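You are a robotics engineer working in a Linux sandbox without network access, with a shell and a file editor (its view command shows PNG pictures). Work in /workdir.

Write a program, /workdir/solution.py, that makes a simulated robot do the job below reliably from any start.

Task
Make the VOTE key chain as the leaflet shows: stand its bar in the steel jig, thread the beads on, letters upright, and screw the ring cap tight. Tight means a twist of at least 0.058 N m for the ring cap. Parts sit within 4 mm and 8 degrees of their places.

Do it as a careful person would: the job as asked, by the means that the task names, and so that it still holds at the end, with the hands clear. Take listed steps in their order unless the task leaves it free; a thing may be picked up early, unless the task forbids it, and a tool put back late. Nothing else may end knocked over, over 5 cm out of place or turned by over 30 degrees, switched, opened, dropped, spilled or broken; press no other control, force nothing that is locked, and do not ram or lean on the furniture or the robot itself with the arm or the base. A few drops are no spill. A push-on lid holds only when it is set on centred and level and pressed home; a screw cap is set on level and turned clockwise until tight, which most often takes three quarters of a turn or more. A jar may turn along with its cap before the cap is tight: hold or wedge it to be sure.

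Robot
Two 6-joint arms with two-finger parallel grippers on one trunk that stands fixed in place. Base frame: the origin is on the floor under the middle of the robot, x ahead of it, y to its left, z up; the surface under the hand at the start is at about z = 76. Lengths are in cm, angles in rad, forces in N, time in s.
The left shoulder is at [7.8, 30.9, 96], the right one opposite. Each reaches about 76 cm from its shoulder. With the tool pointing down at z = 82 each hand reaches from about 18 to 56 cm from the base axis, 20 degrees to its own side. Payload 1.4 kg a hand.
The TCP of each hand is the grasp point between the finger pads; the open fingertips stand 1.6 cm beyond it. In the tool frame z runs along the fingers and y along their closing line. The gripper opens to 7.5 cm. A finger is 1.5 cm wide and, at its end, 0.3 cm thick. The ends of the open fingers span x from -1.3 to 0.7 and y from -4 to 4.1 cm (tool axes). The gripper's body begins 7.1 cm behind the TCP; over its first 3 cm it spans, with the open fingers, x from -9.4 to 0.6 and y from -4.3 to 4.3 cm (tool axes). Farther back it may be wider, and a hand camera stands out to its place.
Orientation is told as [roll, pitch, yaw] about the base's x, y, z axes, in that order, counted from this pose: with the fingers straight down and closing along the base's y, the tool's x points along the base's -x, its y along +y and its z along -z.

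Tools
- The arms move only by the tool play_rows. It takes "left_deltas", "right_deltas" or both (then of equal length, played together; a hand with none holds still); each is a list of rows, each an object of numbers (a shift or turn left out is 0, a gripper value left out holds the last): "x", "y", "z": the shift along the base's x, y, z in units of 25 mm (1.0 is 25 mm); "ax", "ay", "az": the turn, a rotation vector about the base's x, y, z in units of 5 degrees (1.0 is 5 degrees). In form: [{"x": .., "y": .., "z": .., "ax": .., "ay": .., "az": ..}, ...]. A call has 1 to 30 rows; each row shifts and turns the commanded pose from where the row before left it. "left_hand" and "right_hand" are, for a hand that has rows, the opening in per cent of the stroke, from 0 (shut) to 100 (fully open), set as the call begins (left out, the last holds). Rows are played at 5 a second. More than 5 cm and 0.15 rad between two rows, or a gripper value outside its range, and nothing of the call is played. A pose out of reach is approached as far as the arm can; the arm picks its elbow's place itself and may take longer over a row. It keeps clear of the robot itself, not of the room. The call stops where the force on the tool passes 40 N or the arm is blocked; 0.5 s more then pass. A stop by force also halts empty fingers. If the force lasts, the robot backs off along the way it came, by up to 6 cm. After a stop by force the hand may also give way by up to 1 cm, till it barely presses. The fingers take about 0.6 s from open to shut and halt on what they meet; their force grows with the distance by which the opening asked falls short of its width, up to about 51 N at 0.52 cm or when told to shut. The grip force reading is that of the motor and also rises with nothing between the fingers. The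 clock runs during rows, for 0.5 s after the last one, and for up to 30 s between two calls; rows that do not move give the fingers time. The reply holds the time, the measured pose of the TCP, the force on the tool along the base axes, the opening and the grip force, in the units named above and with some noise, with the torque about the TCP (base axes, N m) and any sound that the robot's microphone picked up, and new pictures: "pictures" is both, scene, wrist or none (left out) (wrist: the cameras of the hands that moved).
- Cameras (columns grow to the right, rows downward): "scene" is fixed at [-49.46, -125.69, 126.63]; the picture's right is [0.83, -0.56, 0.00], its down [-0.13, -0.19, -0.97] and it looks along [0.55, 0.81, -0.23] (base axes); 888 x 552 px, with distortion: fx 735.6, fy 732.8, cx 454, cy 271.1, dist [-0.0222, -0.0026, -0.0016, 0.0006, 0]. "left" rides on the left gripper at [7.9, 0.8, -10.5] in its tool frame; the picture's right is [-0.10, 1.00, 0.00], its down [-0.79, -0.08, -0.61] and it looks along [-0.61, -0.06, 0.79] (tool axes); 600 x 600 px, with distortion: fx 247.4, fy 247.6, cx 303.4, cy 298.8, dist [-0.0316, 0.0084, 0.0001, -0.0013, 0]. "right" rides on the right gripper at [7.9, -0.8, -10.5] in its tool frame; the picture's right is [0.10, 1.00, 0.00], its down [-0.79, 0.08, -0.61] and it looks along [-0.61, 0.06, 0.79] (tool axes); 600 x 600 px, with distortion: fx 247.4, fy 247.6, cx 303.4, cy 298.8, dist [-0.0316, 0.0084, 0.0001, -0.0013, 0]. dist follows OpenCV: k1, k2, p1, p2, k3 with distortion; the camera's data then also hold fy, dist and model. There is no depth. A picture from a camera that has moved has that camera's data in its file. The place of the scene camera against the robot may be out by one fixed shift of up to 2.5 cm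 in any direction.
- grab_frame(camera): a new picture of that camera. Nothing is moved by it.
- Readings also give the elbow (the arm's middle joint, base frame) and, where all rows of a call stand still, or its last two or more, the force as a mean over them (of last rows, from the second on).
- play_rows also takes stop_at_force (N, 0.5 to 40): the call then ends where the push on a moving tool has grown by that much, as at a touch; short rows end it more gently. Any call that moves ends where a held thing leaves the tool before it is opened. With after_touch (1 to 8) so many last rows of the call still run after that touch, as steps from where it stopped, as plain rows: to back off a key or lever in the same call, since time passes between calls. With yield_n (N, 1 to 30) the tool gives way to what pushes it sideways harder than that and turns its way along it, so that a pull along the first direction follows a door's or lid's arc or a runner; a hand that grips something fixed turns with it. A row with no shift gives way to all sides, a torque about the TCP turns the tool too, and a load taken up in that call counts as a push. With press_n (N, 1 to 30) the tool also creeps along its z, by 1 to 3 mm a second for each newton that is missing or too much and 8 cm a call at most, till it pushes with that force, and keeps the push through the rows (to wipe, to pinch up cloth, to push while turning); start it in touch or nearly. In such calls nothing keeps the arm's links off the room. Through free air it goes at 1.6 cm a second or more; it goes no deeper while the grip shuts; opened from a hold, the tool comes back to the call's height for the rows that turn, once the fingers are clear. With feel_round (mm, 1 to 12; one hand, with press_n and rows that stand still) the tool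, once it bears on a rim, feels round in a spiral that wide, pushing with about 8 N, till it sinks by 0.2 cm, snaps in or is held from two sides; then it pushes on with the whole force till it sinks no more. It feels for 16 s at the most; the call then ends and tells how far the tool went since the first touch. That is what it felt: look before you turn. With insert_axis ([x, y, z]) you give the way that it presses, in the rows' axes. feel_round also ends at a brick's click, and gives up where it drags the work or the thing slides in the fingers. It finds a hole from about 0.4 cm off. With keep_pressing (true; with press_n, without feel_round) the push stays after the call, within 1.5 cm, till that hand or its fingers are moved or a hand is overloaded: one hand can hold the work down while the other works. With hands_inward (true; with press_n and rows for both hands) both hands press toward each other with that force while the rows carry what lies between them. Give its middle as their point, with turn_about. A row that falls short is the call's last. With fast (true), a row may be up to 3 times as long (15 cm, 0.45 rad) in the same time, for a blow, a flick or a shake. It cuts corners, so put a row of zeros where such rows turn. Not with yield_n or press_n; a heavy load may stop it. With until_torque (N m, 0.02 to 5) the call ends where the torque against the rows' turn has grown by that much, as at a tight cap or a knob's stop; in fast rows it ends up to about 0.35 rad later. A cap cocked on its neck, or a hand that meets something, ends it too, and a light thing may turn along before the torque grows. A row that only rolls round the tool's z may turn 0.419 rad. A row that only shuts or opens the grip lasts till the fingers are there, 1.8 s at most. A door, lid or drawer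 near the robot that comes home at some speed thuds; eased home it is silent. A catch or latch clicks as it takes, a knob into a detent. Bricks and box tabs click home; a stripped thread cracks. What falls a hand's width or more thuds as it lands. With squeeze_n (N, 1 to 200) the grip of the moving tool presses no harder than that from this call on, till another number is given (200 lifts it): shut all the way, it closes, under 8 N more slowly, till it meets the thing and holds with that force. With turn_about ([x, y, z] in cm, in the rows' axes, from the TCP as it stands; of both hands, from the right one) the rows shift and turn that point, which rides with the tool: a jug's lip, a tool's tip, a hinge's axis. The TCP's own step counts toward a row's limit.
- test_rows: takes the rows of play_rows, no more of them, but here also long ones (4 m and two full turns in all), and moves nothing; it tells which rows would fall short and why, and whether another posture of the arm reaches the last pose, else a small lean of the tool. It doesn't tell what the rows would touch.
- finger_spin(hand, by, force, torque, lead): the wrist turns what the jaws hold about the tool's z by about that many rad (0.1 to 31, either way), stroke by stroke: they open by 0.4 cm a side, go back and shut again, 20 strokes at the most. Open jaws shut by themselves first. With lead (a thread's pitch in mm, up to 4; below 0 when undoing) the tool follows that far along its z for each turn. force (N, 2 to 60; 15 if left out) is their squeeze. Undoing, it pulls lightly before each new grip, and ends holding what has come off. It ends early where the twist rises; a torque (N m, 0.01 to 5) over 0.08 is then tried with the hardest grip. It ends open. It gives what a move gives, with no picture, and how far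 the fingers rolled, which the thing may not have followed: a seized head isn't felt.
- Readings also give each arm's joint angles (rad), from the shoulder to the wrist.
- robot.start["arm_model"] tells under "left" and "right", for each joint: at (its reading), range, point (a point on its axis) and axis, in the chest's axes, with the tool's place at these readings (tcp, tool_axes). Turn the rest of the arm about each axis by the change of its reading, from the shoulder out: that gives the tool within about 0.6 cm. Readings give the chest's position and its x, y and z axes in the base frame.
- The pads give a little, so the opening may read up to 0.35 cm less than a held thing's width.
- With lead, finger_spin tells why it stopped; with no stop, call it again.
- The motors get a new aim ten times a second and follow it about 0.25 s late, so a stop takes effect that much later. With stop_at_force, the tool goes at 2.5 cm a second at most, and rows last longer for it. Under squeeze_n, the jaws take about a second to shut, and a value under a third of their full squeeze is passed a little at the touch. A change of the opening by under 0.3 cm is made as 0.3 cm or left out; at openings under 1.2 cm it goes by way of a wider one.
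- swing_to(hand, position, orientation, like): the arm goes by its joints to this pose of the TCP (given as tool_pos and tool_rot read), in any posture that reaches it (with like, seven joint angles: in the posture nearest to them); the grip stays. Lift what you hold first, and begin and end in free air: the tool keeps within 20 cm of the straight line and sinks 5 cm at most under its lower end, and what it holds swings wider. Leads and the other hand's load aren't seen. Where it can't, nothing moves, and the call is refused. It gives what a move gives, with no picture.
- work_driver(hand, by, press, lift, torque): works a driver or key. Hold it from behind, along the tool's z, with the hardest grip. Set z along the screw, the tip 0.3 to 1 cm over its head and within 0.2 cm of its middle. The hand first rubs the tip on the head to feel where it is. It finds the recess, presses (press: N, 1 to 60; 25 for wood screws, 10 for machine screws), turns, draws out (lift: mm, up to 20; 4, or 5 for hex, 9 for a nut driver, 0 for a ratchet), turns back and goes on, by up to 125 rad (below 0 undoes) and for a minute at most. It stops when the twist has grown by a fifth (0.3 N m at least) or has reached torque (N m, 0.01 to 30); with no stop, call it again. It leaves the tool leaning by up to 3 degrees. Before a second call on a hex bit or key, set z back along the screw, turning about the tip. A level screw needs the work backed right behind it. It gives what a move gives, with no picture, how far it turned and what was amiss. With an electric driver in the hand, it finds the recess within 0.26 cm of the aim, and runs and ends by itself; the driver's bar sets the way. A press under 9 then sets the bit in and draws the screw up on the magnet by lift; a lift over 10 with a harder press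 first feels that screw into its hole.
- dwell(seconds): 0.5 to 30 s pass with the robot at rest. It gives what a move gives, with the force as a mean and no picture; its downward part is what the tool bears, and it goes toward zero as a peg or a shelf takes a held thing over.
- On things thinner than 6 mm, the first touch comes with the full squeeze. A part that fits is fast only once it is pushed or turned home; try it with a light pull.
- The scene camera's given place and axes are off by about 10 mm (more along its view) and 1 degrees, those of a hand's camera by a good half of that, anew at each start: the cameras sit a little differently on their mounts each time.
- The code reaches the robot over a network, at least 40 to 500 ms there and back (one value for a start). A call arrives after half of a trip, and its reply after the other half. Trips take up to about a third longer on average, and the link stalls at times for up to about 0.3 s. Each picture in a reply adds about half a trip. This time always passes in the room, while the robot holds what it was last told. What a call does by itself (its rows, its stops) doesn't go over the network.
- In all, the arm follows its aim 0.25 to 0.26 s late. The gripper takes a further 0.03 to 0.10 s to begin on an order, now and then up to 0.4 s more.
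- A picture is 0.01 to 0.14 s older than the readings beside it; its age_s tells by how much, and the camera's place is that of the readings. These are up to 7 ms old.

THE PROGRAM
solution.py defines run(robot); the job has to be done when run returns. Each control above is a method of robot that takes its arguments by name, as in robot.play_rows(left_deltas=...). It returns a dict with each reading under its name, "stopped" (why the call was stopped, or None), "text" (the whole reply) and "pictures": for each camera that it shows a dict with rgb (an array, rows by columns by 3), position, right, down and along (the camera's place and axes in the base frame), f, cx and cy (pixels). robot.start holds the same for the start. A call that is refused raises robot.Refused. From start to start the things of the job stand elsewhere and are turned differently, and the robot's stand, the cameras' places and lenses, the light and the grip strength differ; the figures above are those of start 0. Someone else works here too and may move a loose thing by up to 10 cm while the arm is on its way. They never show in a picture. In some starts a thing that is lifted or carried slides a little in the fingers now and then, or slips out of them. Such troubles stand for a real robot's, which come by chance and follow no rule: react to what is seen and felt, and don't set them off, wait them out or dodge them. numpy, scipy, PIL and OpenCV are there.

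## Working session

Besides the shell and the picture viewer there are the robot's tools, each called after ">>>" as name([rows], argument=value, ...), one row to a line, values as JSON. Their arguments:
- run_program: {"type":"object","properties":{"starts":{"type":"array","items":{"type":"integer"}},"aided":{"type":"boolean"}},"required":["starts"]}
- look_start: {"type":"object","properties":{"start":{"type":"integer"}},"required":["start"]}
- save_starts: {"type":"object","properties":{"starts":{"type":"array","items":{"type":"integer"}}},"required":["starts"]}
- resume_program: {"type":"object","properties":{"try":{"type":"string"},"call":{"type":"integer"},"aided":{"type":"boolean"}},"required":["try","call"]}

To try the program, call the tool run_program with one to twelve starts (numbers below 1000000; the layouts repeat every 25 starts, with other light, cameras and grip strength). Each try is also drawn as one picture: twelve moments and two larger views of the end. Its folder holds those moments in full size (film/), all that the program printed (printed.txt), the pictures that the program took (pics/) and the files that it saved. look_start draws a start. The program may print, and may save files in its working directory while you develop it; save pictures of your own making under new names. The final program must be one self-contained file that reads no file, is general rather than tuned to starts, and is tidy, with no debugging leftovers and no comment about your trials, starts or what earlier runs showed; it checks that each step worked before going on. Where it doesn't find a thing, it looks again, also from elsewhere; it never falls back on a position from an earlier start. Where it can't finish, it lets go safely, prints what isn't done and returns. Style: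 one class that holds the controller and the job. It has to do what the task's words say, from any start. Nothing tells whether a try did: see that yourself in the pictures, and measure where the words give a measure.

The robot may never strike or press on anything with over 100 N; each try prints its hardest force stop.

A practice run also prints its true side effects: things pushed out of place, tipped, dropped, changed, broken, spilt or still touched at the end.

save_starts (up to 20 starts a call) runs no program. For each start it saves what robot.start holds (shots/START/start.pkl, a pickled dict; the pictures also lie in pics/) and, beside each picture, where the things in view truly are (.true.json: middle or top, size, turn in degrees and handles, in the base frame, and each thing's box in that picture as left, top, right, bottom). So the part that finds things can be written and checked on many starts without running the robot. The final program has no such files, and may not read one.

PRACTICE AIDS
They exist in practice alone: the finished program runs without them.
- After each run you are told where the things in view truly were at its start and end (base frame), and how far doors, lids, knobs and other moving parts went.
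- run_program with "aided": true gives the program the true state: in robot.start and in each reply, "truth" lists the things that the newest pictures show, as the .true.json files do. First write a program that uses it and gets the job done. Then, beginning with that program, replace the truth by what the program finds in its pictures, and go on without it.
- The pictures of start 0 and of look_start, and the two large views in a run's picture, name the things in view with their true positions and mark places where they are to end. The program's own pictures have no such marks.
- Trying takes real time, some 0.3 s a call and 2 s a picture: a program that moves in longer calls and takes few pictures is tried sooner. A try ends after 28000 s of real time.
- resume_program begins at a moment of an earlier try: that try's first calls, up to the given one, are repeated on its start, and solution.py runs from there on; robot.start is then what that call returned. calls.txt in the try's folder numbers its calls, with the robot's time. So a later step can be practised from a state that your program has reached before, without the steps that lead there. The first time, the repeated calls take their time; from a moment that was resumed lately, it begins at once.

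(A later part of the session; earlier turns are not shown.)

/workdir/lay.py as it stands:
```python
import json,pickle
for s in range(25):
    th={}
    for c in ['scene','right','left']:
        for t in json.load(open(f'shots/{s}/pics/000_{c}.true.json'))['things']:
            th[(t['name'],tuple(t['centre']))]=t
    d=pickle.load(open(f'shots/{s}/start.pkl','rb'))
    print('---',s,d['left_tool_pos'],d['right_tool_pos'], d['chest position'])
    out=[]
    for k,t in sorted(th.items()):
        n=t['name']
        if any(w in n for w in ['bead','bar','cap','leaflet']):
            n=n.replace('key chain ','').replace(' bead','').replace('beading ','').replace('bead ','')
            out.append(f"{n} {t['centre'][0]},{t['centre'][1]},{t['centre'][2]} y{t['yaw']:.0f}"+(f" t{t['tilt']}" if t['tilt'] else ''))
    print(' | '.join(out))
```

```bash
cd /workdir; cat dev/p5.py dev/p6.py; cat dev/build.sh dev/off.py dev/mont.py; cat solution.py; python3 lay.py
```

```text
    # ------------------------------------------------------------ getting to know the bench

    def calibrate(self, views, spreads):
        """Learns the arms' errors from these views and the earlier ones, and levels the frame on the board."""
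        for view in views:
            view.features = find_features(view)
            self.pairs += [(len(self.views), k, *shared) for k, known in enumerate(self.views)
                           if (shared := match_features(view, known))]
            self.views.append(view)
        for view in self.views:
            view.T = inv(self.level) @ view.T
        adjust(self.views, self.pairs, self.errors, spreads)
        board = find_board(self.views[:2 * len(SCAN)])
        if board is None:
            raise RuntimeError("the board is not to be seen")
        board = fit(board_model, views_of(self.views, board[:3, 3], 16, 4.0), board, blurs=(0.15, 0.1))[0]
        self.board = pose(rz(heading(board[:3, 0])), [*board[:2, 3], TABLE + BOARD[2]])
        self.level = self.board @ inv(board)
        for view in self.views:
            view.T = self.level @ view.T

    def tiles(self, centre=None, radius=np.inf):
        """The middles of square tiles that cover the bench round the board, or their part round centre."""
        board, front = (apply(inv(self.edge), T[:3, 3]) for T in (self.board, self.leaflet))
        xs, ys = np.arange(TILE / 2, front[0] + 9, TILE), board[1] + np.arange(-36, 27, TILE)
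        tiles = apply(self.edge, list(itertools.product(xs, ys, [0.8])))
        leaflet = self.obstacles()[3:4]
        return [tile for tile in tiles if clearance(tile[None], np.zeros(1), leaflet) > -1.5
                and (centre is None or np.hypot(*(tile - centre)[:2]) < radius)]

    def scan(self):
        """Pictures of the bench from high up, with both wrists turned many ways."""
        views = []
        for right, left in SCAN:
            goals = {hand: pose(aim(rad(yaw), rad(pitch)), [x, y, z])
                     for hand, (x, y, z, yaw, pitch) in zip(HANDS, (right, left))}
            self.play({hand: self.joint_path(hand, [goals[hand]]) for hand in HANDS}, dict.fromkeys(HANDS, STROKE))
            views += [self.snap(hand) for hand in HANDS]
        return views

    def map_bench(self):
        """Finds the table's edge, the leaflet, the jig and the bar, which the hands have to keep clear of."""
        high = self.views[:2 * len(SCAN)]
        self.edge, self.bare = find_table(high)
        self.leaflet = find_leaflet(high, triangulate(self.views, self.pairs), self.board)
        if self.leaflet is None:
            raise RuntimeError("the leaflet is not to be seen")
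        known = self.parts.get("jig")
        self.parts = {}
        jig, score = find_jig(self.views, self.tiles() if known is None else self.tiles(known[:3, 3], TILE))
        if score < 0.3:
            raise RuntimeError("the jig is not to be seen")
        self.parts["jig"] = jig
        self.identify(["bar"], self.views, [apply(self.board, BLOCK_AT + 1.5 * UP)], 0.3)

    def survey(self):
        self.views, self.pairs, self.parts = [], [], {}
        self.calibrate(self.scan(), (20, 12, 8, 5, 3, 2, 1.5, 1, 0.7, 0.5, 0.5, 0.5))
        self.map_bench()
        jig, views = self.parts["jig"][:3, 3], []
        along = sorted((apply(self.board, (x, y, 0.0)) for x, y in ((-9, -4), (-5, 3), (0, -4), (5, 3), (11, -2))),
                       key=lambda place: place[1])
        for place in along[::-1]:
            views += self.inspect(place, 2, ("left",), reach=15.0, slope=rad(50))
        self.park("left")
        for place in along[2::-1] + [jig]:
            views += self.inspect(place, 2, ("right",), reach=15.0, slope=rad(50))
        views += self.inspect(jig + 9 * UP, 3, ("right",), reach=15.0, slope=rad(20), apart=1.0)
        self.calibrate(views, (6, 4, 3, 2, 1.5, 1, 0.7, 0.5, 0.5))
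        self.map_bench()
        self.look_for(["bar", "cap"] + BEADS, [self.views[:2 * len(SCAN)], self.views], self.views, self.tiles())

    # ------------------------------------------------------------ finding the parts

    def identify(self, names, views, places, least):
        """Enters those of the named parts that the views show at these places; gives the places left in doubt."""
        doubtful = []
        for place in places:
            missing = [name for name in names if name not in self.parts]
            seen = views_of(views, place, 6)
            taken = self.obstacles()[3:5] + self.obstacles()[5 + len(PEGS):]
            if not missing or len(seen) < 2 or clearance(place[None], np.zeros(1), taken) < 0.35:
                continue
            kinds = kinds_for(colour_at(seen, place))
            wanted = {name.split()[-1]: name for name in missing[::-1]}
            if not any(kind in wanted for kind in kinds):
                continue
            best = (-1.0, None, None)
            for kind in kinds:
                if best[0] < 0.5 and (kind in wanted or kind in LETTERS):
                    T, score = search(kind, seen, place)
                    best = max(best, (score - 0.06 * (kind == "round"), kind, T), key=lambda found: found[0])
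            score, kind, T = best
            if kind in wanted and score >= least:
                self.parts[wanted[kind]] = squared_up(kind, T)
            elif score >= 0.27:
                doubtful.append((-score, tuple(place)))
        return [np.array(place) for _, place in sorted(doubtful)]

    def look_for(self, names, sweeps, views, tiles):
        """Searches the tiles for the named parts, with a closer look at places in doubt; True if all were found."""
        doubtful, tried = [], np.zeros((1, 3))
        for batch in sweeps:
            if any(name not in self.parts for name in names):
                places = [T[:3, 3] for T in sweep(lump_model, batch, tiles, [np.eye(3)], (0.0, BOARD[2]), 0.2, 1.0)[:20]]
                places = [place for place in places if norm(tried - place, axis=1).min() > 0.5]
                tried = np.vstack([tried] + places)
                doubtful += self.identify(names, views, places, 0.42)
        for place in doubtful[:5]:
            if any(name not in self.parts for name in names):
                self.identify(names, self.inspect(place, 3), [place], 0.36)
        return all(name in self.parts for name in names)

    def lose(self, name):
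        self.last_seen[name] = self.parts.pop(name)[:3, 3]

    def refind(self, name):
        """Looks for a part near where it was last seen, and then all over the bench."""
        if name in self.last_seen:
            place = np.r_[self.last_seen[name][:2], TABLE + 1]
            views = self.inspect(place, 4, reach=19.0)
            if self.look_for([name], [views], views, self.tiles(place, 15.0)):
                return
        views, board = [], apply(inv(self.edge), self.board[:3, 3])
        for side in (20, 10, 0, -10, -20, -30):
            views += self.inspect(apply(self.edge, board + (0.0, side, 0.0)), 3, reach=19.0)
        if not self.look_for([name], [views], views, self.tiles()):
            raise RuntimeError("the %s is not to be found" % name)

    def confirm(self, name, views):
        """Corrects a resting part's pose by these views; False if they don't show it there."""
        T, kind = self.parts[name], kind_of(name)
        model = functools.partial(bar_model, BLOCK[2]) if kind == "bar" else model_of(name)
        turns = {"round": (0.1, 0.1, 0.0), "cube": (0.06, 0.06, 0.06), "cap": (0.05, 0.05, 0.08), "bar": (0.02, 0.02, 0.06)}
        T, score = fit(model, views, T, turns[kind] + (0.13, 0.13, 0.13), T[:3, :3])
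        if score < 0.3:
            return False
        self.parts[name] = squared_up(name, T)
        return True

    # ------------------------------------------------------------ planning

    def effort(self, hand, T, opening, boxes, rises=(HOVER,)):
        """How awkward it is for a hand to work at T and at these heights over it; None where it can't."""
        slack = self.slack(hand, T)
        if slack < 0.05 or (slack := min([slack] + [self.slack(hand, shifted(T, rise * UP)) for rise in rises])) < 0.05:
            return None
        centres, radii = hand_balls(hand, T, opening)
        if clearance(centres, radii, boxes[:2]) < 0.02 or (gap := clearance(centres, radii, boxes[2:])) < 0.1:
            return None
        low = clearance(centres + 0.5 * UP, radii, boxes[:2])
        pitch = np.arctan2(-T[2, 0], -T[2, 2])
        return 0.08 / slack + 0.25 / gap + 0.3 / max(low, 0.1) + 1.5 * (pitch - 0.4) ** 2 + 4 * T[2, 1] ** 2

    def holds_at(self, name, T, hands, boxes, plain=False, known=None, **how):
        """For each hand and kind of hold, the cost and the grasp that take or leave the part at T best."""
        found, known = {}, {} if known is None else known
        for option in grasps_for(kind_of(name)):
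            up = T[2, :3] @ option.T[:3, :3]
            if up[2] > -0.15 or abs(up[1]) > 0.6 or (plain and option.cost):
                continue
            tool = T @ option.T
            for hand in hands:
                if (hand, option.key) in found and found[hand, option.key][0] < option.cost + 2.0:
                    continue
                mark = (hand, option.opening, (tool[:3].round(2) + 0.0).tobytes())
                if mark not in known:
                    known[mark] = self.effort(hand, tool, option.opening, boxes, **how)
                if known[mark] is not None and known[mark] + option.cost < found.get((hand, option.key), (np.inf,))[0]:
                    found[hand, option.key] = (known[mark] + option.cost, option)
        return found

    def spots(self, name):
        """Free places to put a part down: handy for the right hand, for the left, for both, and near the part."""
        reach = norm(corners_of(name), axis=1).max() if kind_of(name) in ("bar", "cap") else 0.0
        places = [np.r_[x, y, TABLE] for x, y, room in self.bare if room >= 2.5 + 0.4 * reach]
        places += [apply(self.board, (x, 0.0, 0.0)) for x in (-6.0, -3.0, 0.2, 3.4, 6.6, 9.8) if reach < 6]
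        boxes = self.obstacles([name])
        boxes = boxes[2:5] + boxes[5 + len(PEGS):]
        gaps = np.array([min(clearance(place[None] + UP, np.zeros(1), boxes), 7.0) for place in places])
        places, gaps = np.array(places)[gaps > 2.6 + 0.4 * reach], gaps[gaps > 2.6 + 0.4 * reach]
        far = {hand: np.abs(norm(places[:, :2] - shoulder(hand)[:2], axis=1) - 35) for hand in HANDS}
        near = norm(places - self.parts[name][:3, 3], axis=1)
        costs = (far["right"] + 0.1 * near, far["left"] + 0.3 * near, np.maximum(*far.values()), far["right"] + near)
        return [places[k] for k in {int(np.argmin(cost - 1.5 * gaps)) for cost in costs}]

    def plan(self, name, goals, rises=(HOVER,), keys=None):
        """The next move that brings a part to one of the goals in the right hand: a hand, a grasp and where to."""
        boxes, move = self.obstacles([name]), 3.0
        onward = {}
        for T in goals:
            for key, (cost, option) in self.holds_at(name, T, ["right"], boxes, True, rises=rises).items():
                if (keys is None or key[1][0] in keys) and cost < onward.get(key, (np.inf,))[0]:
                    onward[key] = (cost, T, option, True)
        first = self.holds_at(name, self.parts[name], HANDS, boxes)

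        def best(holds):
            return min([(cost + onward[key][0], key) for key, (cost, _) in holds.items() if key in onward],
                       default=(np.inf, None))

        if best(first)[0] > 7.5:
            known = {}
            rests = [shifted(T, spot) for spot in self.spots(name) for T in rests_for(kind_of(name))]
            rests = [(T, self.holds_at(name, T, HANDS, boxes, True, known)) for T in rests]
            for T, holds in rests * 3:
                rest_cost = best(holds)[0] + move
                for key, (cost, option) in holds.items():
                    if cost + rest_cost < onward.get(key, (np.inf,))[0]:
                        onward[key] = (cost + rest_cost, T, option, False)
        key = best(first)[1]
        if key is None:
            raise RuntimeError("no way to take the %s" % name)
        _, T, there, final = onward[key]
        here = first[key][1]
        return Record(hand=key[0], grasp=here, to=pose(T[:3, :3] @ there.T[:3, :3] @ here.T[:3, :3].T, T[:3, 3]), final=final)

    # ------------------------------------------------------------ taking and leaving parts

    def grip(self, hand, width, squeeze=None):
        options = {} if squeeze is None else {"squeeze_n": squeeze}
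        self.play({hand: [reading_pose(self.reply, hand)]}, {hand: width}, **options)

    def held_pose(self, hand):
        return self.tool(hand) @ self.load[hand].T

    def carrying(self, hand, T):
        """The tool's pose that has the held part at T."""
        return T @ inv(self.load[hand].T)

    def see_load(self, hand, views, sway=0.15):
        """Corrects the held part's pose in the hand by these views; drops it from mind if they don't show it."""
        load, tool = self.load[hand], self.tool(hand)
        turn = {"bar": (0.01, 0.03, 0.01), "round": (0.03, 0.08, 0.03)}.get(kind_of(load.name), (0.02, 0.08, 0.02))
        T, score = fit(model_of(load.name), views, tool @ load.T, turn + (sway, 0.07, sway), tool[:3, :3],
                       pivot=load.grasp.point)
        if abs(self.width(hand) - load.grasp.width + 0.1) > 0.4 or score < 0.2:
            return False
        load.T = inv(tool) @ T
        self.parts[load.name] = T
        return True

    def pick(self, name, hand, option):
        """Takes a part up; False if it wasn't there or didn't come along."""
        self.travel(hand, shifted(self.parts[name] @ option.T, HOVER * UP), option.opening)
        for height in (2.0, 0.0):
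            if not self.confirm(name, [self.snap(hand)]):
                self.lose(name)
                return False
            goal = shifted(self.parts[name] @ option.T, height * UP)
            self.slide(hand, goal, 0.5)
            self.settle(hand, goal)
        self.grip(hand, 0.0, SQUEEZE)
        T = inv(self.tool(hand)) @ self.parts[name]
        self.load[hand] = Record(name=name, grasp=option, T=shifted(T, [0.0, -apply(T, option.point)[1], 0.0]))
        self.slide(hand, shifted(self.tool(hand), 3.0 * UP), 0.5)
        if self.see_load(hand, [self.snap(hand)]):
            return True
        self.load[hand] = None
        self.lose(name)
        return False

    def let_go(self, hand, away):
        """Opens the fingers and draws them off by away."""
        load = self.load[hand]
        self.parts[load.name], self.load[hand] = self.held_pose(hand), None
        self.grip(hand, load.grasp.width + 0.8)
        self.slide(hand, shifted(self.tool(hand), away), 0.6)

    def put_down(self, hand, T):
        name = self.load[hand].name
        self.travel(hand, shifted(self.carrying(hand, T), 2.5 * UP))
        self.see_load(hand, [self.snap(hand)])
        for height in (0.5, 0.0):
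            goal = shifted(self.carrying(hand, T), height * UP)
            self.slide(hand, goal, 0.4)
        self.let_go(hand, HOVER * UP)
        self.parts[name] = T

    def fetch(self, name, goals, **how):
        """Gets a part into the right hand, held so that it can go to one of the goals, and tells which."""
        for _ in range(8):
            if name not in self.parts:
                self.refind(name)
            step = self.plan(name, goals, **how)
            if self.pick(name, step.hand, step.grasp):
                if step.final:
                    return step.to
                self.put_down(step.hand, step.to)
        raise RuntimeError("the %s could not be taken" % name)
cd /workdir/dev; cat p1.py p2.py p2b.py p3.py p4.py $(ls p5.py p6.py p7.py 2>/dev/null) > main.py; python3 -c "import main"
import os; os.environ['OMP_NUM_THREADS']='1'
import sys,pickle,time; sys.path.insert(0,'/workdir/dev')
from main import *; from mont import sheet
cv2.setNumThreads(1)
STARTS=(2,7,8,10,13,14,17)
def survey(s,feat=False):
    d=pickle.load(open(f'/workdir/runs/007_start{s}/survey.pkl','rb')); V=[Record(**v) for v in d['views']]
    for v in V:
        v.clear=hand_mask(v.lens,nudged(v.mount,d['errors'][v.hand][8:]),v.width,(600,600))
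        if feat: v.features=find_features(v)
    return V,d
def truth(d,n): return [t for t in d['truth'] if t['name']==n]
def draw(v,model,T,half,n=200,c=None):
    c=T[:3,3] if c is None else c
    d=unit(c-v.T[:3,3]); r=unit(np.cross(d,UP)); dn=np.cross(d,r); g=np.linspace(-half,half,n)
    im=cv2.remap(v.rgb,project(v,c+g[None,:,None]*r+g[:,None,None]*dn).astype(np.float32),None,cv2.INTER_CUBIC)
    if model:
        rows=model(apply(inv(T),v.T[:3,3])); L=(apply(T,rows[:,:3])-v.T[:3,3])@np.array([r,dn,d]).T
        uv=(L[:,:2]/L[:,2:]*norm(c-v.T[:3,3])+half)/(2*half)*(n-1)
        for p in uv:
            if abs(p).max()<3000: cv2.circle(im,tuple(np.int32(p*16)),12,(0,255,0),-1,cv2.LINE_AA,4)
    return im

def levelled(s):
    V,d=survey(s); Ts,B,tr,E=pickle.load(open(f'/workdir/tmp/lev{s}.pkl','rb'))
    for v,T in zip(V,Ts): v.T=T
    d['truth']=tr; d['board']=B; d['errors']=E
    return V,d
np.set_printoptions(suppress=True,precision=2,linewidth=200)
K6=np.array([57.3]*3+[1]*3)
NAMES={'V':'blue v bead','O':'silver o bead','T':'red t bead','E':'gold e bead','round':'round bead','cap':'ring cap','jig':'beading jig','bar':'key chain bar'}
import sys,pickle,cv2,numpy as np
def load(run,i):
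    d=pickle.load(open(f'{run}/shot{i:03d}.pkl','rb')); return d,d['pictures'][d['cam']]
def sheet(ims,cols,out):
    while len(ims)%cols: ims.append(np.zeros_like(ims[0]))
    cv2.imwrite(out,np.vstack([np.hstack(ims[i:i+cols]) for i in range(0,len(ims),cols)])[:,:,::-1],[cv2.IMWRITE_JPEG_QUALITY,88])
if __name__=='__main__':
    run=sys.argv[1]; ims=[]
    for i in map(int,sys.argv[3:]):
        d,p=load(run,i); im=np.ascontiguousarray(p['rgb'][::-1,::-1][60:500]); cv2.putText(im,str(i),(5,25),0,0.8,(255,255,0),2); ims.append(im)
    sheet(ims,int(sys.argv[2]),'/workdir/tmp/a.jpg')
import os; os.environ['OMP_NUM_THREADS']='1'
import sys,time,pickle; sys.path.insert(0,'/workdir/dev')
from main import *
def run(robot):
    cv2.setNumThreads(1)
    j=KeyChainJob(robot); truth={}
    def note(r):
        for t in r.get('truth',[]):
            if 'centre' in t: truth[t['name'],tuple(np.round(np.array(t['centre'][:2])/2))]=t
    note(robot.start); g=robot.grab_frame
    class R:
        play_rows=staticmethod(robot.play_rows)
        def grab_frame(s,**k):
            r=g(**k); note(r); return r
    j.robot=R()
    V=j.scan(); raw=[v.T for v in V]
    pairs=[(i,k,*m) for i in range(len(V)) for k in range(i) if (m:=match_features(V[i],V[k]))]
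    adjust(V,pairs,j.errors,[20,12,8,5,3,2,1.5,1,.7,.5,.5,.5]); j.views=V
    P=lambda n:np.array([t for k,t in truth.items() if k[0]==n][0]['centre'])
    b=P('bead board')
    j.scenery=[box(pose(),(60,0,70),(100,300,17)),box(pose(ry(rad(15)),P('key chain leaflet')-[7.8,0,14.5]),(2,0,15),(4,44,31)),box(pose(),P('key chain bar'),(3,3,15)),box(pose(),P('beading jig'),(10,10,4))]
    for d in ((-3,-8),(3,-3),(-3,3),(3,9),(0,13)):
        j.inspect(np.array([b[0]+d[0],b[1]+d[1],77]),2,reach=15.0)
    j.inspect(P('beading jig')+[0,0,1],2,hands=('right',))
    j.inspect(P('key chain bar')+[0,0,3],2,slope=rad(20))
    for v in j.views: v.features=None; v.clear=None
    pickle.dump(dict(views=[vars(v) for v in j.views],raw=raw,errors=j.errors,truth=list(truth.values()),mount=j.mount),open('survey.pkl','wb'))
--- 0 [28.08, 43.22, 98.11] [35.04, -23.02, 100.5] [-0.0, -0.0, 95.99]
board 41.0,1.0,77.0 y-90 | jig 38.4,-24.1,77.1 y35 | blue v 38.4,4.4,77.6 y-96 | gold e 39.9,14.9,76.8 y-82 | bar 43.6,-8.8,83.2 y-90 | leaflet 56.0,-10.0,90.5 y-90 | red t 38.4,10.8,77.6 y-85 | ring cap 47.3,-7.9,76.6 y-14 t92 | round 34.6,-4.6,76.7 y80 | round 34.6,6.6,76.7 y167 | silver o 44.8,7.3,77.6 y-11
--- 1 [23.98, 48.37, 98.48] [26.58, -6.79, 98.42] [0.0, 0.01, 96.0]
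board 46.0,11.0,77.0 y-90 | jig 44.3,-6.7,77.1 y-171 | blue v 43.8,11.4,77.6 y-171 | gold e 50.5,5.5,77.6 y-29 | bar 48.6,1.2,83.2 y-90 | leaflet 60.6,-0.8,90.5 y-89 | red t 43.4,20.8,77.6 y-85 | ring cap 39.5,13.2,76.7 y147 t90 | round 45.4,0.8,77.5 y-91 | round 46.5,7.8,77.5 y144 | silver o 48.6,20.8,77.6 y-76
--- 2 [28.08, 43.09, 98.16] [27.38, -19.11, 102.32] [0.0, 0.0, 95.99]
board 51.0,1.0,77.0 y-90 | jig 48.2,-18.1,77.1 y-167 | blue v 44.6,3.8,76.8 y-70 | gold e 50.9,-1.2,77.6 y47 | bar 53.6,-8.8,83.2 y-90 | leaflet 66.0,-10.0,90.5 y-90 | red t 44.5,8.9,76.8 y103 t90 | ring cap 48.8,-11.4,77.1 y-51 t109 | round 53.5,-5.3,77.5 y105 | round 56.9,-8.7,76.7 y-166 | silver o 53.6,10.8,77.6 y-76
--- 3 [31.71, 23.66, 98.37] [27.12, -3.19, 98.44] [0.01, -0.01, 96.01]
board 46.0,16.0,77.0 y-90 | jig 45.4,-5.5,77.1 y37 | blue v 43.5,8.8,77.6 y104 | gold e 39.6,25.3,76.8 y-43 | bar 48.6,6.2,83.2 y-90 | leaflet 61.0,5.0,90.5 y-90 | red t 43.4,25.8,77.6 y-85 | ring cap 39.6,15.5,76.5 y-173 t99 | round 45.0,20.1,77.5 y-60 | round 53.4,21.2,76.8 y-164 t78 | silver o 48.6,25.8,77.6 y-76
--- 4 [31.37, 11.34, 98.33] [25.34, -10.02, 102.02] [-0.0, -0.01, 96.02]
board 46.0,6.0,77.0 y-90 | jig 47.5,-15.0,77.1 y-90 | blue v 52.2,19.2,76.8 y136 | gold e 39.0,14.6,76.8 y29 | bar 48.6,-3.8,83.2 y-90 | leaflet 61.0,-5.0,90.5 y-90 | red t 43.4,15.8,77.6 y-85 | ring cap 49.9,0.7,77.3 y12 t98 | round 39.9,0.5,76.7 y-114 | round 44.5,-7.7,76.7 y150 | silver o 50.1,13.1,77.6 y104
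--- 5 [31.72, 10.43, 98.4] [31.5, -11.15, 98.43] [-0.0, -0.01, 96.0]
board 46.0,6.0,77.0 y-90 | jig 44.6,-14.7,77.1 y44 | blue v 44.2,0.4,77.6 y160 | gold e 51.9,19.7,76.8 y32 | bar 48.6,-3.8,83.2 y-90 | leaflet 61.0,-5.0,90.5 y-90 | red t 41.3,20.0,76.8 y-120 | ring cap 41.2,-6.7,76.7 y79 t89 | round 39.8,7.1,76.7 y-3 | round 45.3,-5.9,77.5 y163 | silver o 38.9,1.9,76.8 y-83 t90
--- 6 [26.55, 6.94, 98.38] [31.86, -23.3, 98.39] [-0.01, -0.01, 96.01]
board 41.0,-4.0,77.0 y-90 | jig 38.9,-29.1,77.1 y-101 | blue v 34.2,-1.1,76.8 y-110 t90 | gold e 48.0,-7.9,76.8 y0 t90 | bar 43.6,-13.8,83.2 y-90 | leaflet 56.0,-15.0,90.5 y-90 | red t 38.4,5.8,77.6 y-85 | ring cap 45.4,0.3,77.2 y54 t104 | round 43.4,-4.7,77.5 y-79 | round 46.0,-18.0,76.7 y-47 | silver o 34.6,-6.3,76.8 y-128
--- 7 [29.53, 15.79, 98.39] [28.48, -42.06, 98.14] [0.02, -0.01, 96.0]
board 41.0,11.0,77.0 y-90 | jig 41.6,-7.6,77.1 y-79 | blue v 42.6,24.3,77.3 y-47 t26 | gold e 37.4,17.3,77.6 y-105 | bar 43.6,1.2,83.2 y-90 | leaflet 54.4,-3.0,90.5 y-90 | red t 49.4,21.8,76.8 y-105 t90 | ring cap 38.4,1.2,78.9 y-90 | round 34.6,13.7,76.7 y117 | round 38.4,8.0,77.5 y-90 | silver o 42.6,17.9,77.6 y-78
--- 8 [35.06, 24.43, 98.4] [26.98, -4.08, 98.44] [-0.02, 0.01, 96.01]
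board 46.0,11.0,77.0 y-90 | jig 45.4,-7.4,77.1 y2 | blue v 40.1,14.7,77.3 y144 t28 | gold e 46.1,6.0,77.6 y170 | bar 48.6,1.2,83.2 y-90 | leaflet 60.1,-7.0,90.5 y-91 | red t 49.8,24.8,76.8 y66 | ring cap 47.9,16.0,77.3 y-59 t97 | round 37.0,8.0,76.7 y-140 | round 37.4,18.2,76.8 y131 t102 | silver o 53.7,19.4,76.8 y-92 t90
--- 9 [30.65, 13.18, 100.48] [31.6, -11.19, 98.42] [-0.01, 0.01, 96.0]
board 46.0,6.0,77.0 y-90 | jig 47.6,-16.7,77.1 y-111 | blue v 39.7,3.6,76.8 y113 | gold e 48.6,3.0,77.6 y-102 | bar 48.6,-3.8,83.2 y-90 | leaflet 61.0,-5.0,90.5 y-90 | red t 39.1,12.7,76.8 y34 | ring cap 40.0,-2.3,76.6 y-178 t92 | round 40.1,-7.4,76.7 y-170 | round 46.8,12.4,77.5 y-69 | silver o 47.9,19.7,76.8 y76 t90
--- 10 [24.99, 47.06, 101.59] [25.43, -10.17, 101.43] [0.0, -0.03, 96.01]
board 46.0,11.0,77.0 y-90 | jig 46.9,-15.1,77.1 y139 | blue v 58.9,25.8,76.8 y152 | gold e 50.1,11.6,77.6 y168 | bar 48.6,1.2,83.2 y-90 | leaflet 61.0,0.0,90.5 y-90 | red t 39.2,14.1,76.8 y26 t90 | ring cap 44.2,-2.4,76.7 y99 t89 | round 43.0,10.5,77.5 y-102 | round 43.5,6.8,77.5 y67 | silver o 46.4,25.0,76.8 y84
--- 11 [33.17, 21.37, 98.42] [26.08, -8.07, 98.42] [0.0, -0.0, 96.0]
board 41.0,11.0,77.0 y-90 | jig 38.6,-9.5,77.1 y3 | blue v 34.7,8.8,76.8 y-41 | gold e 41.1,8.9,77.6 y135 | bar 43.6,1.2,83.2 y-90 | leaflet 56.0,0.0,90.5 y-90 | red t 40.1,24.7,76.8 y36 | ring cap 34.9,-2.1,76.5 y4 t97 | round 39.0,19.6,77.5 y43 | round 40.6,1.2,77.5 y-116 | silver o 36.0,25.0,76.8 y148
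--- 12 [29.2, 40.87, 98.16] [29.8, -25.76, 102.68] [-0.0, 0.02, 95.99]
board 46.0,-4.0,77.0 y-90 | jig 45.2,-28.7,77.1 y100 | blue v 43.4,-0.6,77.6 y-96 | gold e 39.2,-15.8,76.8 y-62 t90 | bar 48.6,-13.8,83.2 y-90 | leaflet 60.6,-15.5,90.5 y-90 | red t 40.8,9.8,76.8 y-148 | ring cap 45.3,-12.2,77.3 y-62 t98 | round 39.5,-7.8,76.7 y-179 | round 47.9,-6.0,77.5 y-104 | silver o 49.4,8.3,77.6 y157
--- 13 [30.75, 24.69, 98.4] [26.69, -6.22, 98.37] [-0.01, -0.01, 96.01]
board 46.0,16.0,77.0 y-90 | jig 46.9,-8.8,77.1 y106 | blue v 43.3,22.6,77.6 y-127 | gold e 39.6,2.2,76.8 y39 | bar 48.6,6.2,83.2 y-90 | leaflet 61.0,5.0,90.5 y-90 | red t 39.6,20.7,76.8 y-6 | ring cap 50.9,12.7,77.0 y-60 t81 | round 40.1,29.9,76.7 y147 | round 46.8,24.4,77.5 y169 | silver o 52.1,29.7,76.8 y-145 t90
--- 14 [32.02, 22.93, 103.07] [27.1, -3.26, 98.43] [0.02, -0.0, 96.0]
board 44.2,16.4,77.0 y-90 | jig 45.4,-9.5,77.1 y39 | blue v 44.4,17.9,77.6 y-36 | gold e 51.7,14.5,76.8 y143 | bar 46.9,6.6,83.2 y-90 | leaflet 61.0,5.0,90.5 y-90 | red t 41.4,28.8,77.6 y73 | ring cap 38.3,14.0,77.0 y-98 t114 | round 40.1,2.0,76.7 y164 | round 51.7,6.8,76.7 y-6 | silver o 46.8,26.2,77.6 y-76
--- 15 [26.2, 7.63, 98.41] [32.07, -23.09, 98.41] [0.01, 0.0, 95.99]
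board 51.0,-4.0,77.0 y-90 | jig 50.7,-27.9,77.1 y-81 | blue v 44.7,0.5,76.8 y80 | gold e 51.0,0.1,77.6 y-68 | bar 53.6,-13.8,83.2 y-90 | leaflet 66.0,-15.0,90.5 y-90 | red t 52.5,10.0,76.8 y-87 | ring cap 45.5,-9.1,76.9 y78 t83 | round 48.3,-17.9,76.7 y-70 | round 55.4,-2.6,77.5 y110 | silver o 57.1,9.3,76.8 y-179
--- 16 [30.98, 12.69, 98.4] [25.36, -10.12, 102.29] [-0.01, 0.0, 95.99]
board 46.0,6.0,77.0 y-90 | jig 45.9,-17.9,77.1 y-61 | blue v 40.2,6.2,77.3 y58 t27 | gold e 40.4,-7.6,76.8 y-157 | bar 48.6,-3.8,83.2 y-90 | leaflet 61.0,-5.0,90.5 y-90 | red t 43.4,15.8,77.6 y-85 | ring cap 50.8,1.5,77.0 y-57 t80 | round 40.9,19.5,76.7 y-114 | round 41.1,1.2,77.5 y-50 | silver o 47.6,12.8,77.6 y36
--- 17 [26.33, 45.53, 98.24] [31.49, -11.02, 98.44] [0.0, -0.01, 96.0]
board 49.7,4.6,77.0 y-87 | jig 53.1,-19.7,77.1 y-2 | blue v 47.1,10.5,77.6 y141 | gold e 52.4,1.7,77.6 y-99 | bar 52.8,-5.1,83.2 y-87 | leaflet 66.0,-5.0,90.5 y-90 | red t 46.6,14.2,77.6 y-82 | ring cap 48.3,-7.3,77.3 y89 t98 | round 41.8,1.8,76.7 y-54 t180 | round 56.8,14.7,76.7 y-2 | silver o 56.4,19.1,76.8 y-125
--- 18 [26.59, 45.1, 100.45] [25.16, -46.83, 101.11] [0.02, 0.02, 95.99]
jig 52.7,-18.8,77.1 y157 | blue v 55.6,13.2,77.6 y-160 | gold e 44.6,6.7,76.8 y-154 | bar 53.6,-3.8,83.2 y-90 | red t 51.1,16.1,77.6 y134 | ring cap 50.6,-5.8,77.1 y-9 t106 | round 44.7,-1.4,76.7 y112 | round 53.6,-0.7,77.5 y13 | silver o 55.0,5.7,77.6 y59
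--- 19 [29.93, 14.79, 98.34] [30.67, -13.48, 98.34] [0.01, -0.01, 96.01]
board 41.0,6.0,77.0 y-90 | jig 42.5,-15.0,77.1 y-90 | blue v 38.4,9.4,77.6 y-96 | gold e 43.6,3.0,77.6 y-102 | bar 43.6,-3.8,83.2 y-90 | leaflet 55.1,-6.1,90.5 y-90 | red t 34.6,13.7,76.8 y-32 | ring cap 36.5,3.4,77.1 y90 t78 | round 35.9,19.9,76.7 y126 | round 45.0,10.8,77.5 y75 | silver o 42.1,19.5,76.8 y-90
--- 20 [27.74, 43.84, 100.61] [33.54, -20.94, 98.41] [0.0, 0.01, 96.0]
board 46.0,1.0,77.0 y-90 | jig 48.0,-23.3,77.1 y52 | blue v 39.7,10.4,76.8 y-2 | gold e 52.5,14.4,76.8 y24 | bar 48.6,-8.8,83.2 y-90 | leaflet 61.0,-10.0,90.5 y-90 | red t 40.6,14.7,76.8 y-56 | ring cap 39.4,-0.4,76.8 y-74 t110 | round 43.4,-2.0,77.5 y-90 | round 45.0,-6.9,77.5 y-97 | silver o 38.6,-6.0,76.8 y-106 t90
--- 21 [27.72, 43.69, 98.28] [28.67, -17.06, 101.98] [-0.01, 0.0, 95.99]
board 51.0,-4.0,77.0 y-90 | jig 52.5,-25.0,77.1 y-90 | blue v 55.3,10.8,76.8 y-108 t90 | gold e 44.6,-5.2,76.8 y-69 | bar 53.6,-13.8,83.2 y-90 | leaflet 65.3,-12.8,90.5 y-90 | red t 49.0,9.2,77.3 y128 t29 | ring cap 51.5,4.5,77.3 y-94 t97 | round 50.4,-6.5,77.5 y95 | round 54.5,-8.9,77.5 y150 | silver o 55.7,3.0,77.6 y-30
--- 22 [28.47, 42.71, 98.38] [28.06, -18.12, 101.34] [-0.0, 0.0, 95.99]
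board 51.0,1.0,77.0 y-90 | jig 50.0,-24.3,77.1 y140 | blue v 44.6,-1.9,76.8 y-11 | gold e 52.3,8.0,77.6 y35 | bar 53.6,-8.8,83.2 y-90 | leaflet 66.0,-10.0,90.5 y-90 | red t 48.4,10.8,77.6 y-85 | ring cap 52.4,-3.7,77.3 y-153 t99 | round 49.4,14.7,76.7 y-132 | round 57.1,-4.7,76.8 y-52 t78 | silver o 58.0,8.4,76.8 y75 t90
--- 23 [34.98, 23.91, 98.37] [28.54, -42.29, 98.27] [0.01, -0.0, 96.0]
board 51.0,11.0,77.0 y-90 | jig 48.7,-14.9,77.1 y-13 | blue v 48.4,14.4,77.6 y-96 | gold e 53.7,11.3,77.6 y-150 | bar 53.6,1.2,83.2 y-90 | leaflet 65.1,-1.9,90.5 y-89 | red t 48.4,20.8,77.6 y-85 | ring cap 44.4,21.0,76.5 y7 t99 | round 44.5,-2.4,76.7 y-66 | round 50.9,24.5,76.7 y111 | silver o 56.6,24.9,76.8 y-112
--- 24 [27.19, 44.31, 98.08] [29.21, -16.14, 101.75] [-0.01, -0.0, 96.01]
board 51.0,1.0,77.0 y-90 | jig 49.6,-20.5,77.1 y109 | blue v 44.7,-0.5,76.8 y-128 | gold e 44.9,-5.0,76.8 y-164 | bar 53.6,-8.8,83.2 y-90 | leaflet 66.0,-10.0,90.5 y-90 | red t 44.5,13.9,76.8 y141 | ring cap 54.0,-3.6,77.4 y-179 t95 | round 44.9,8.8,76.7 y-56 | round 48.2,-10.5,77.5 y60 | silver o 54.0,15.8,76.8 y96 t90
```

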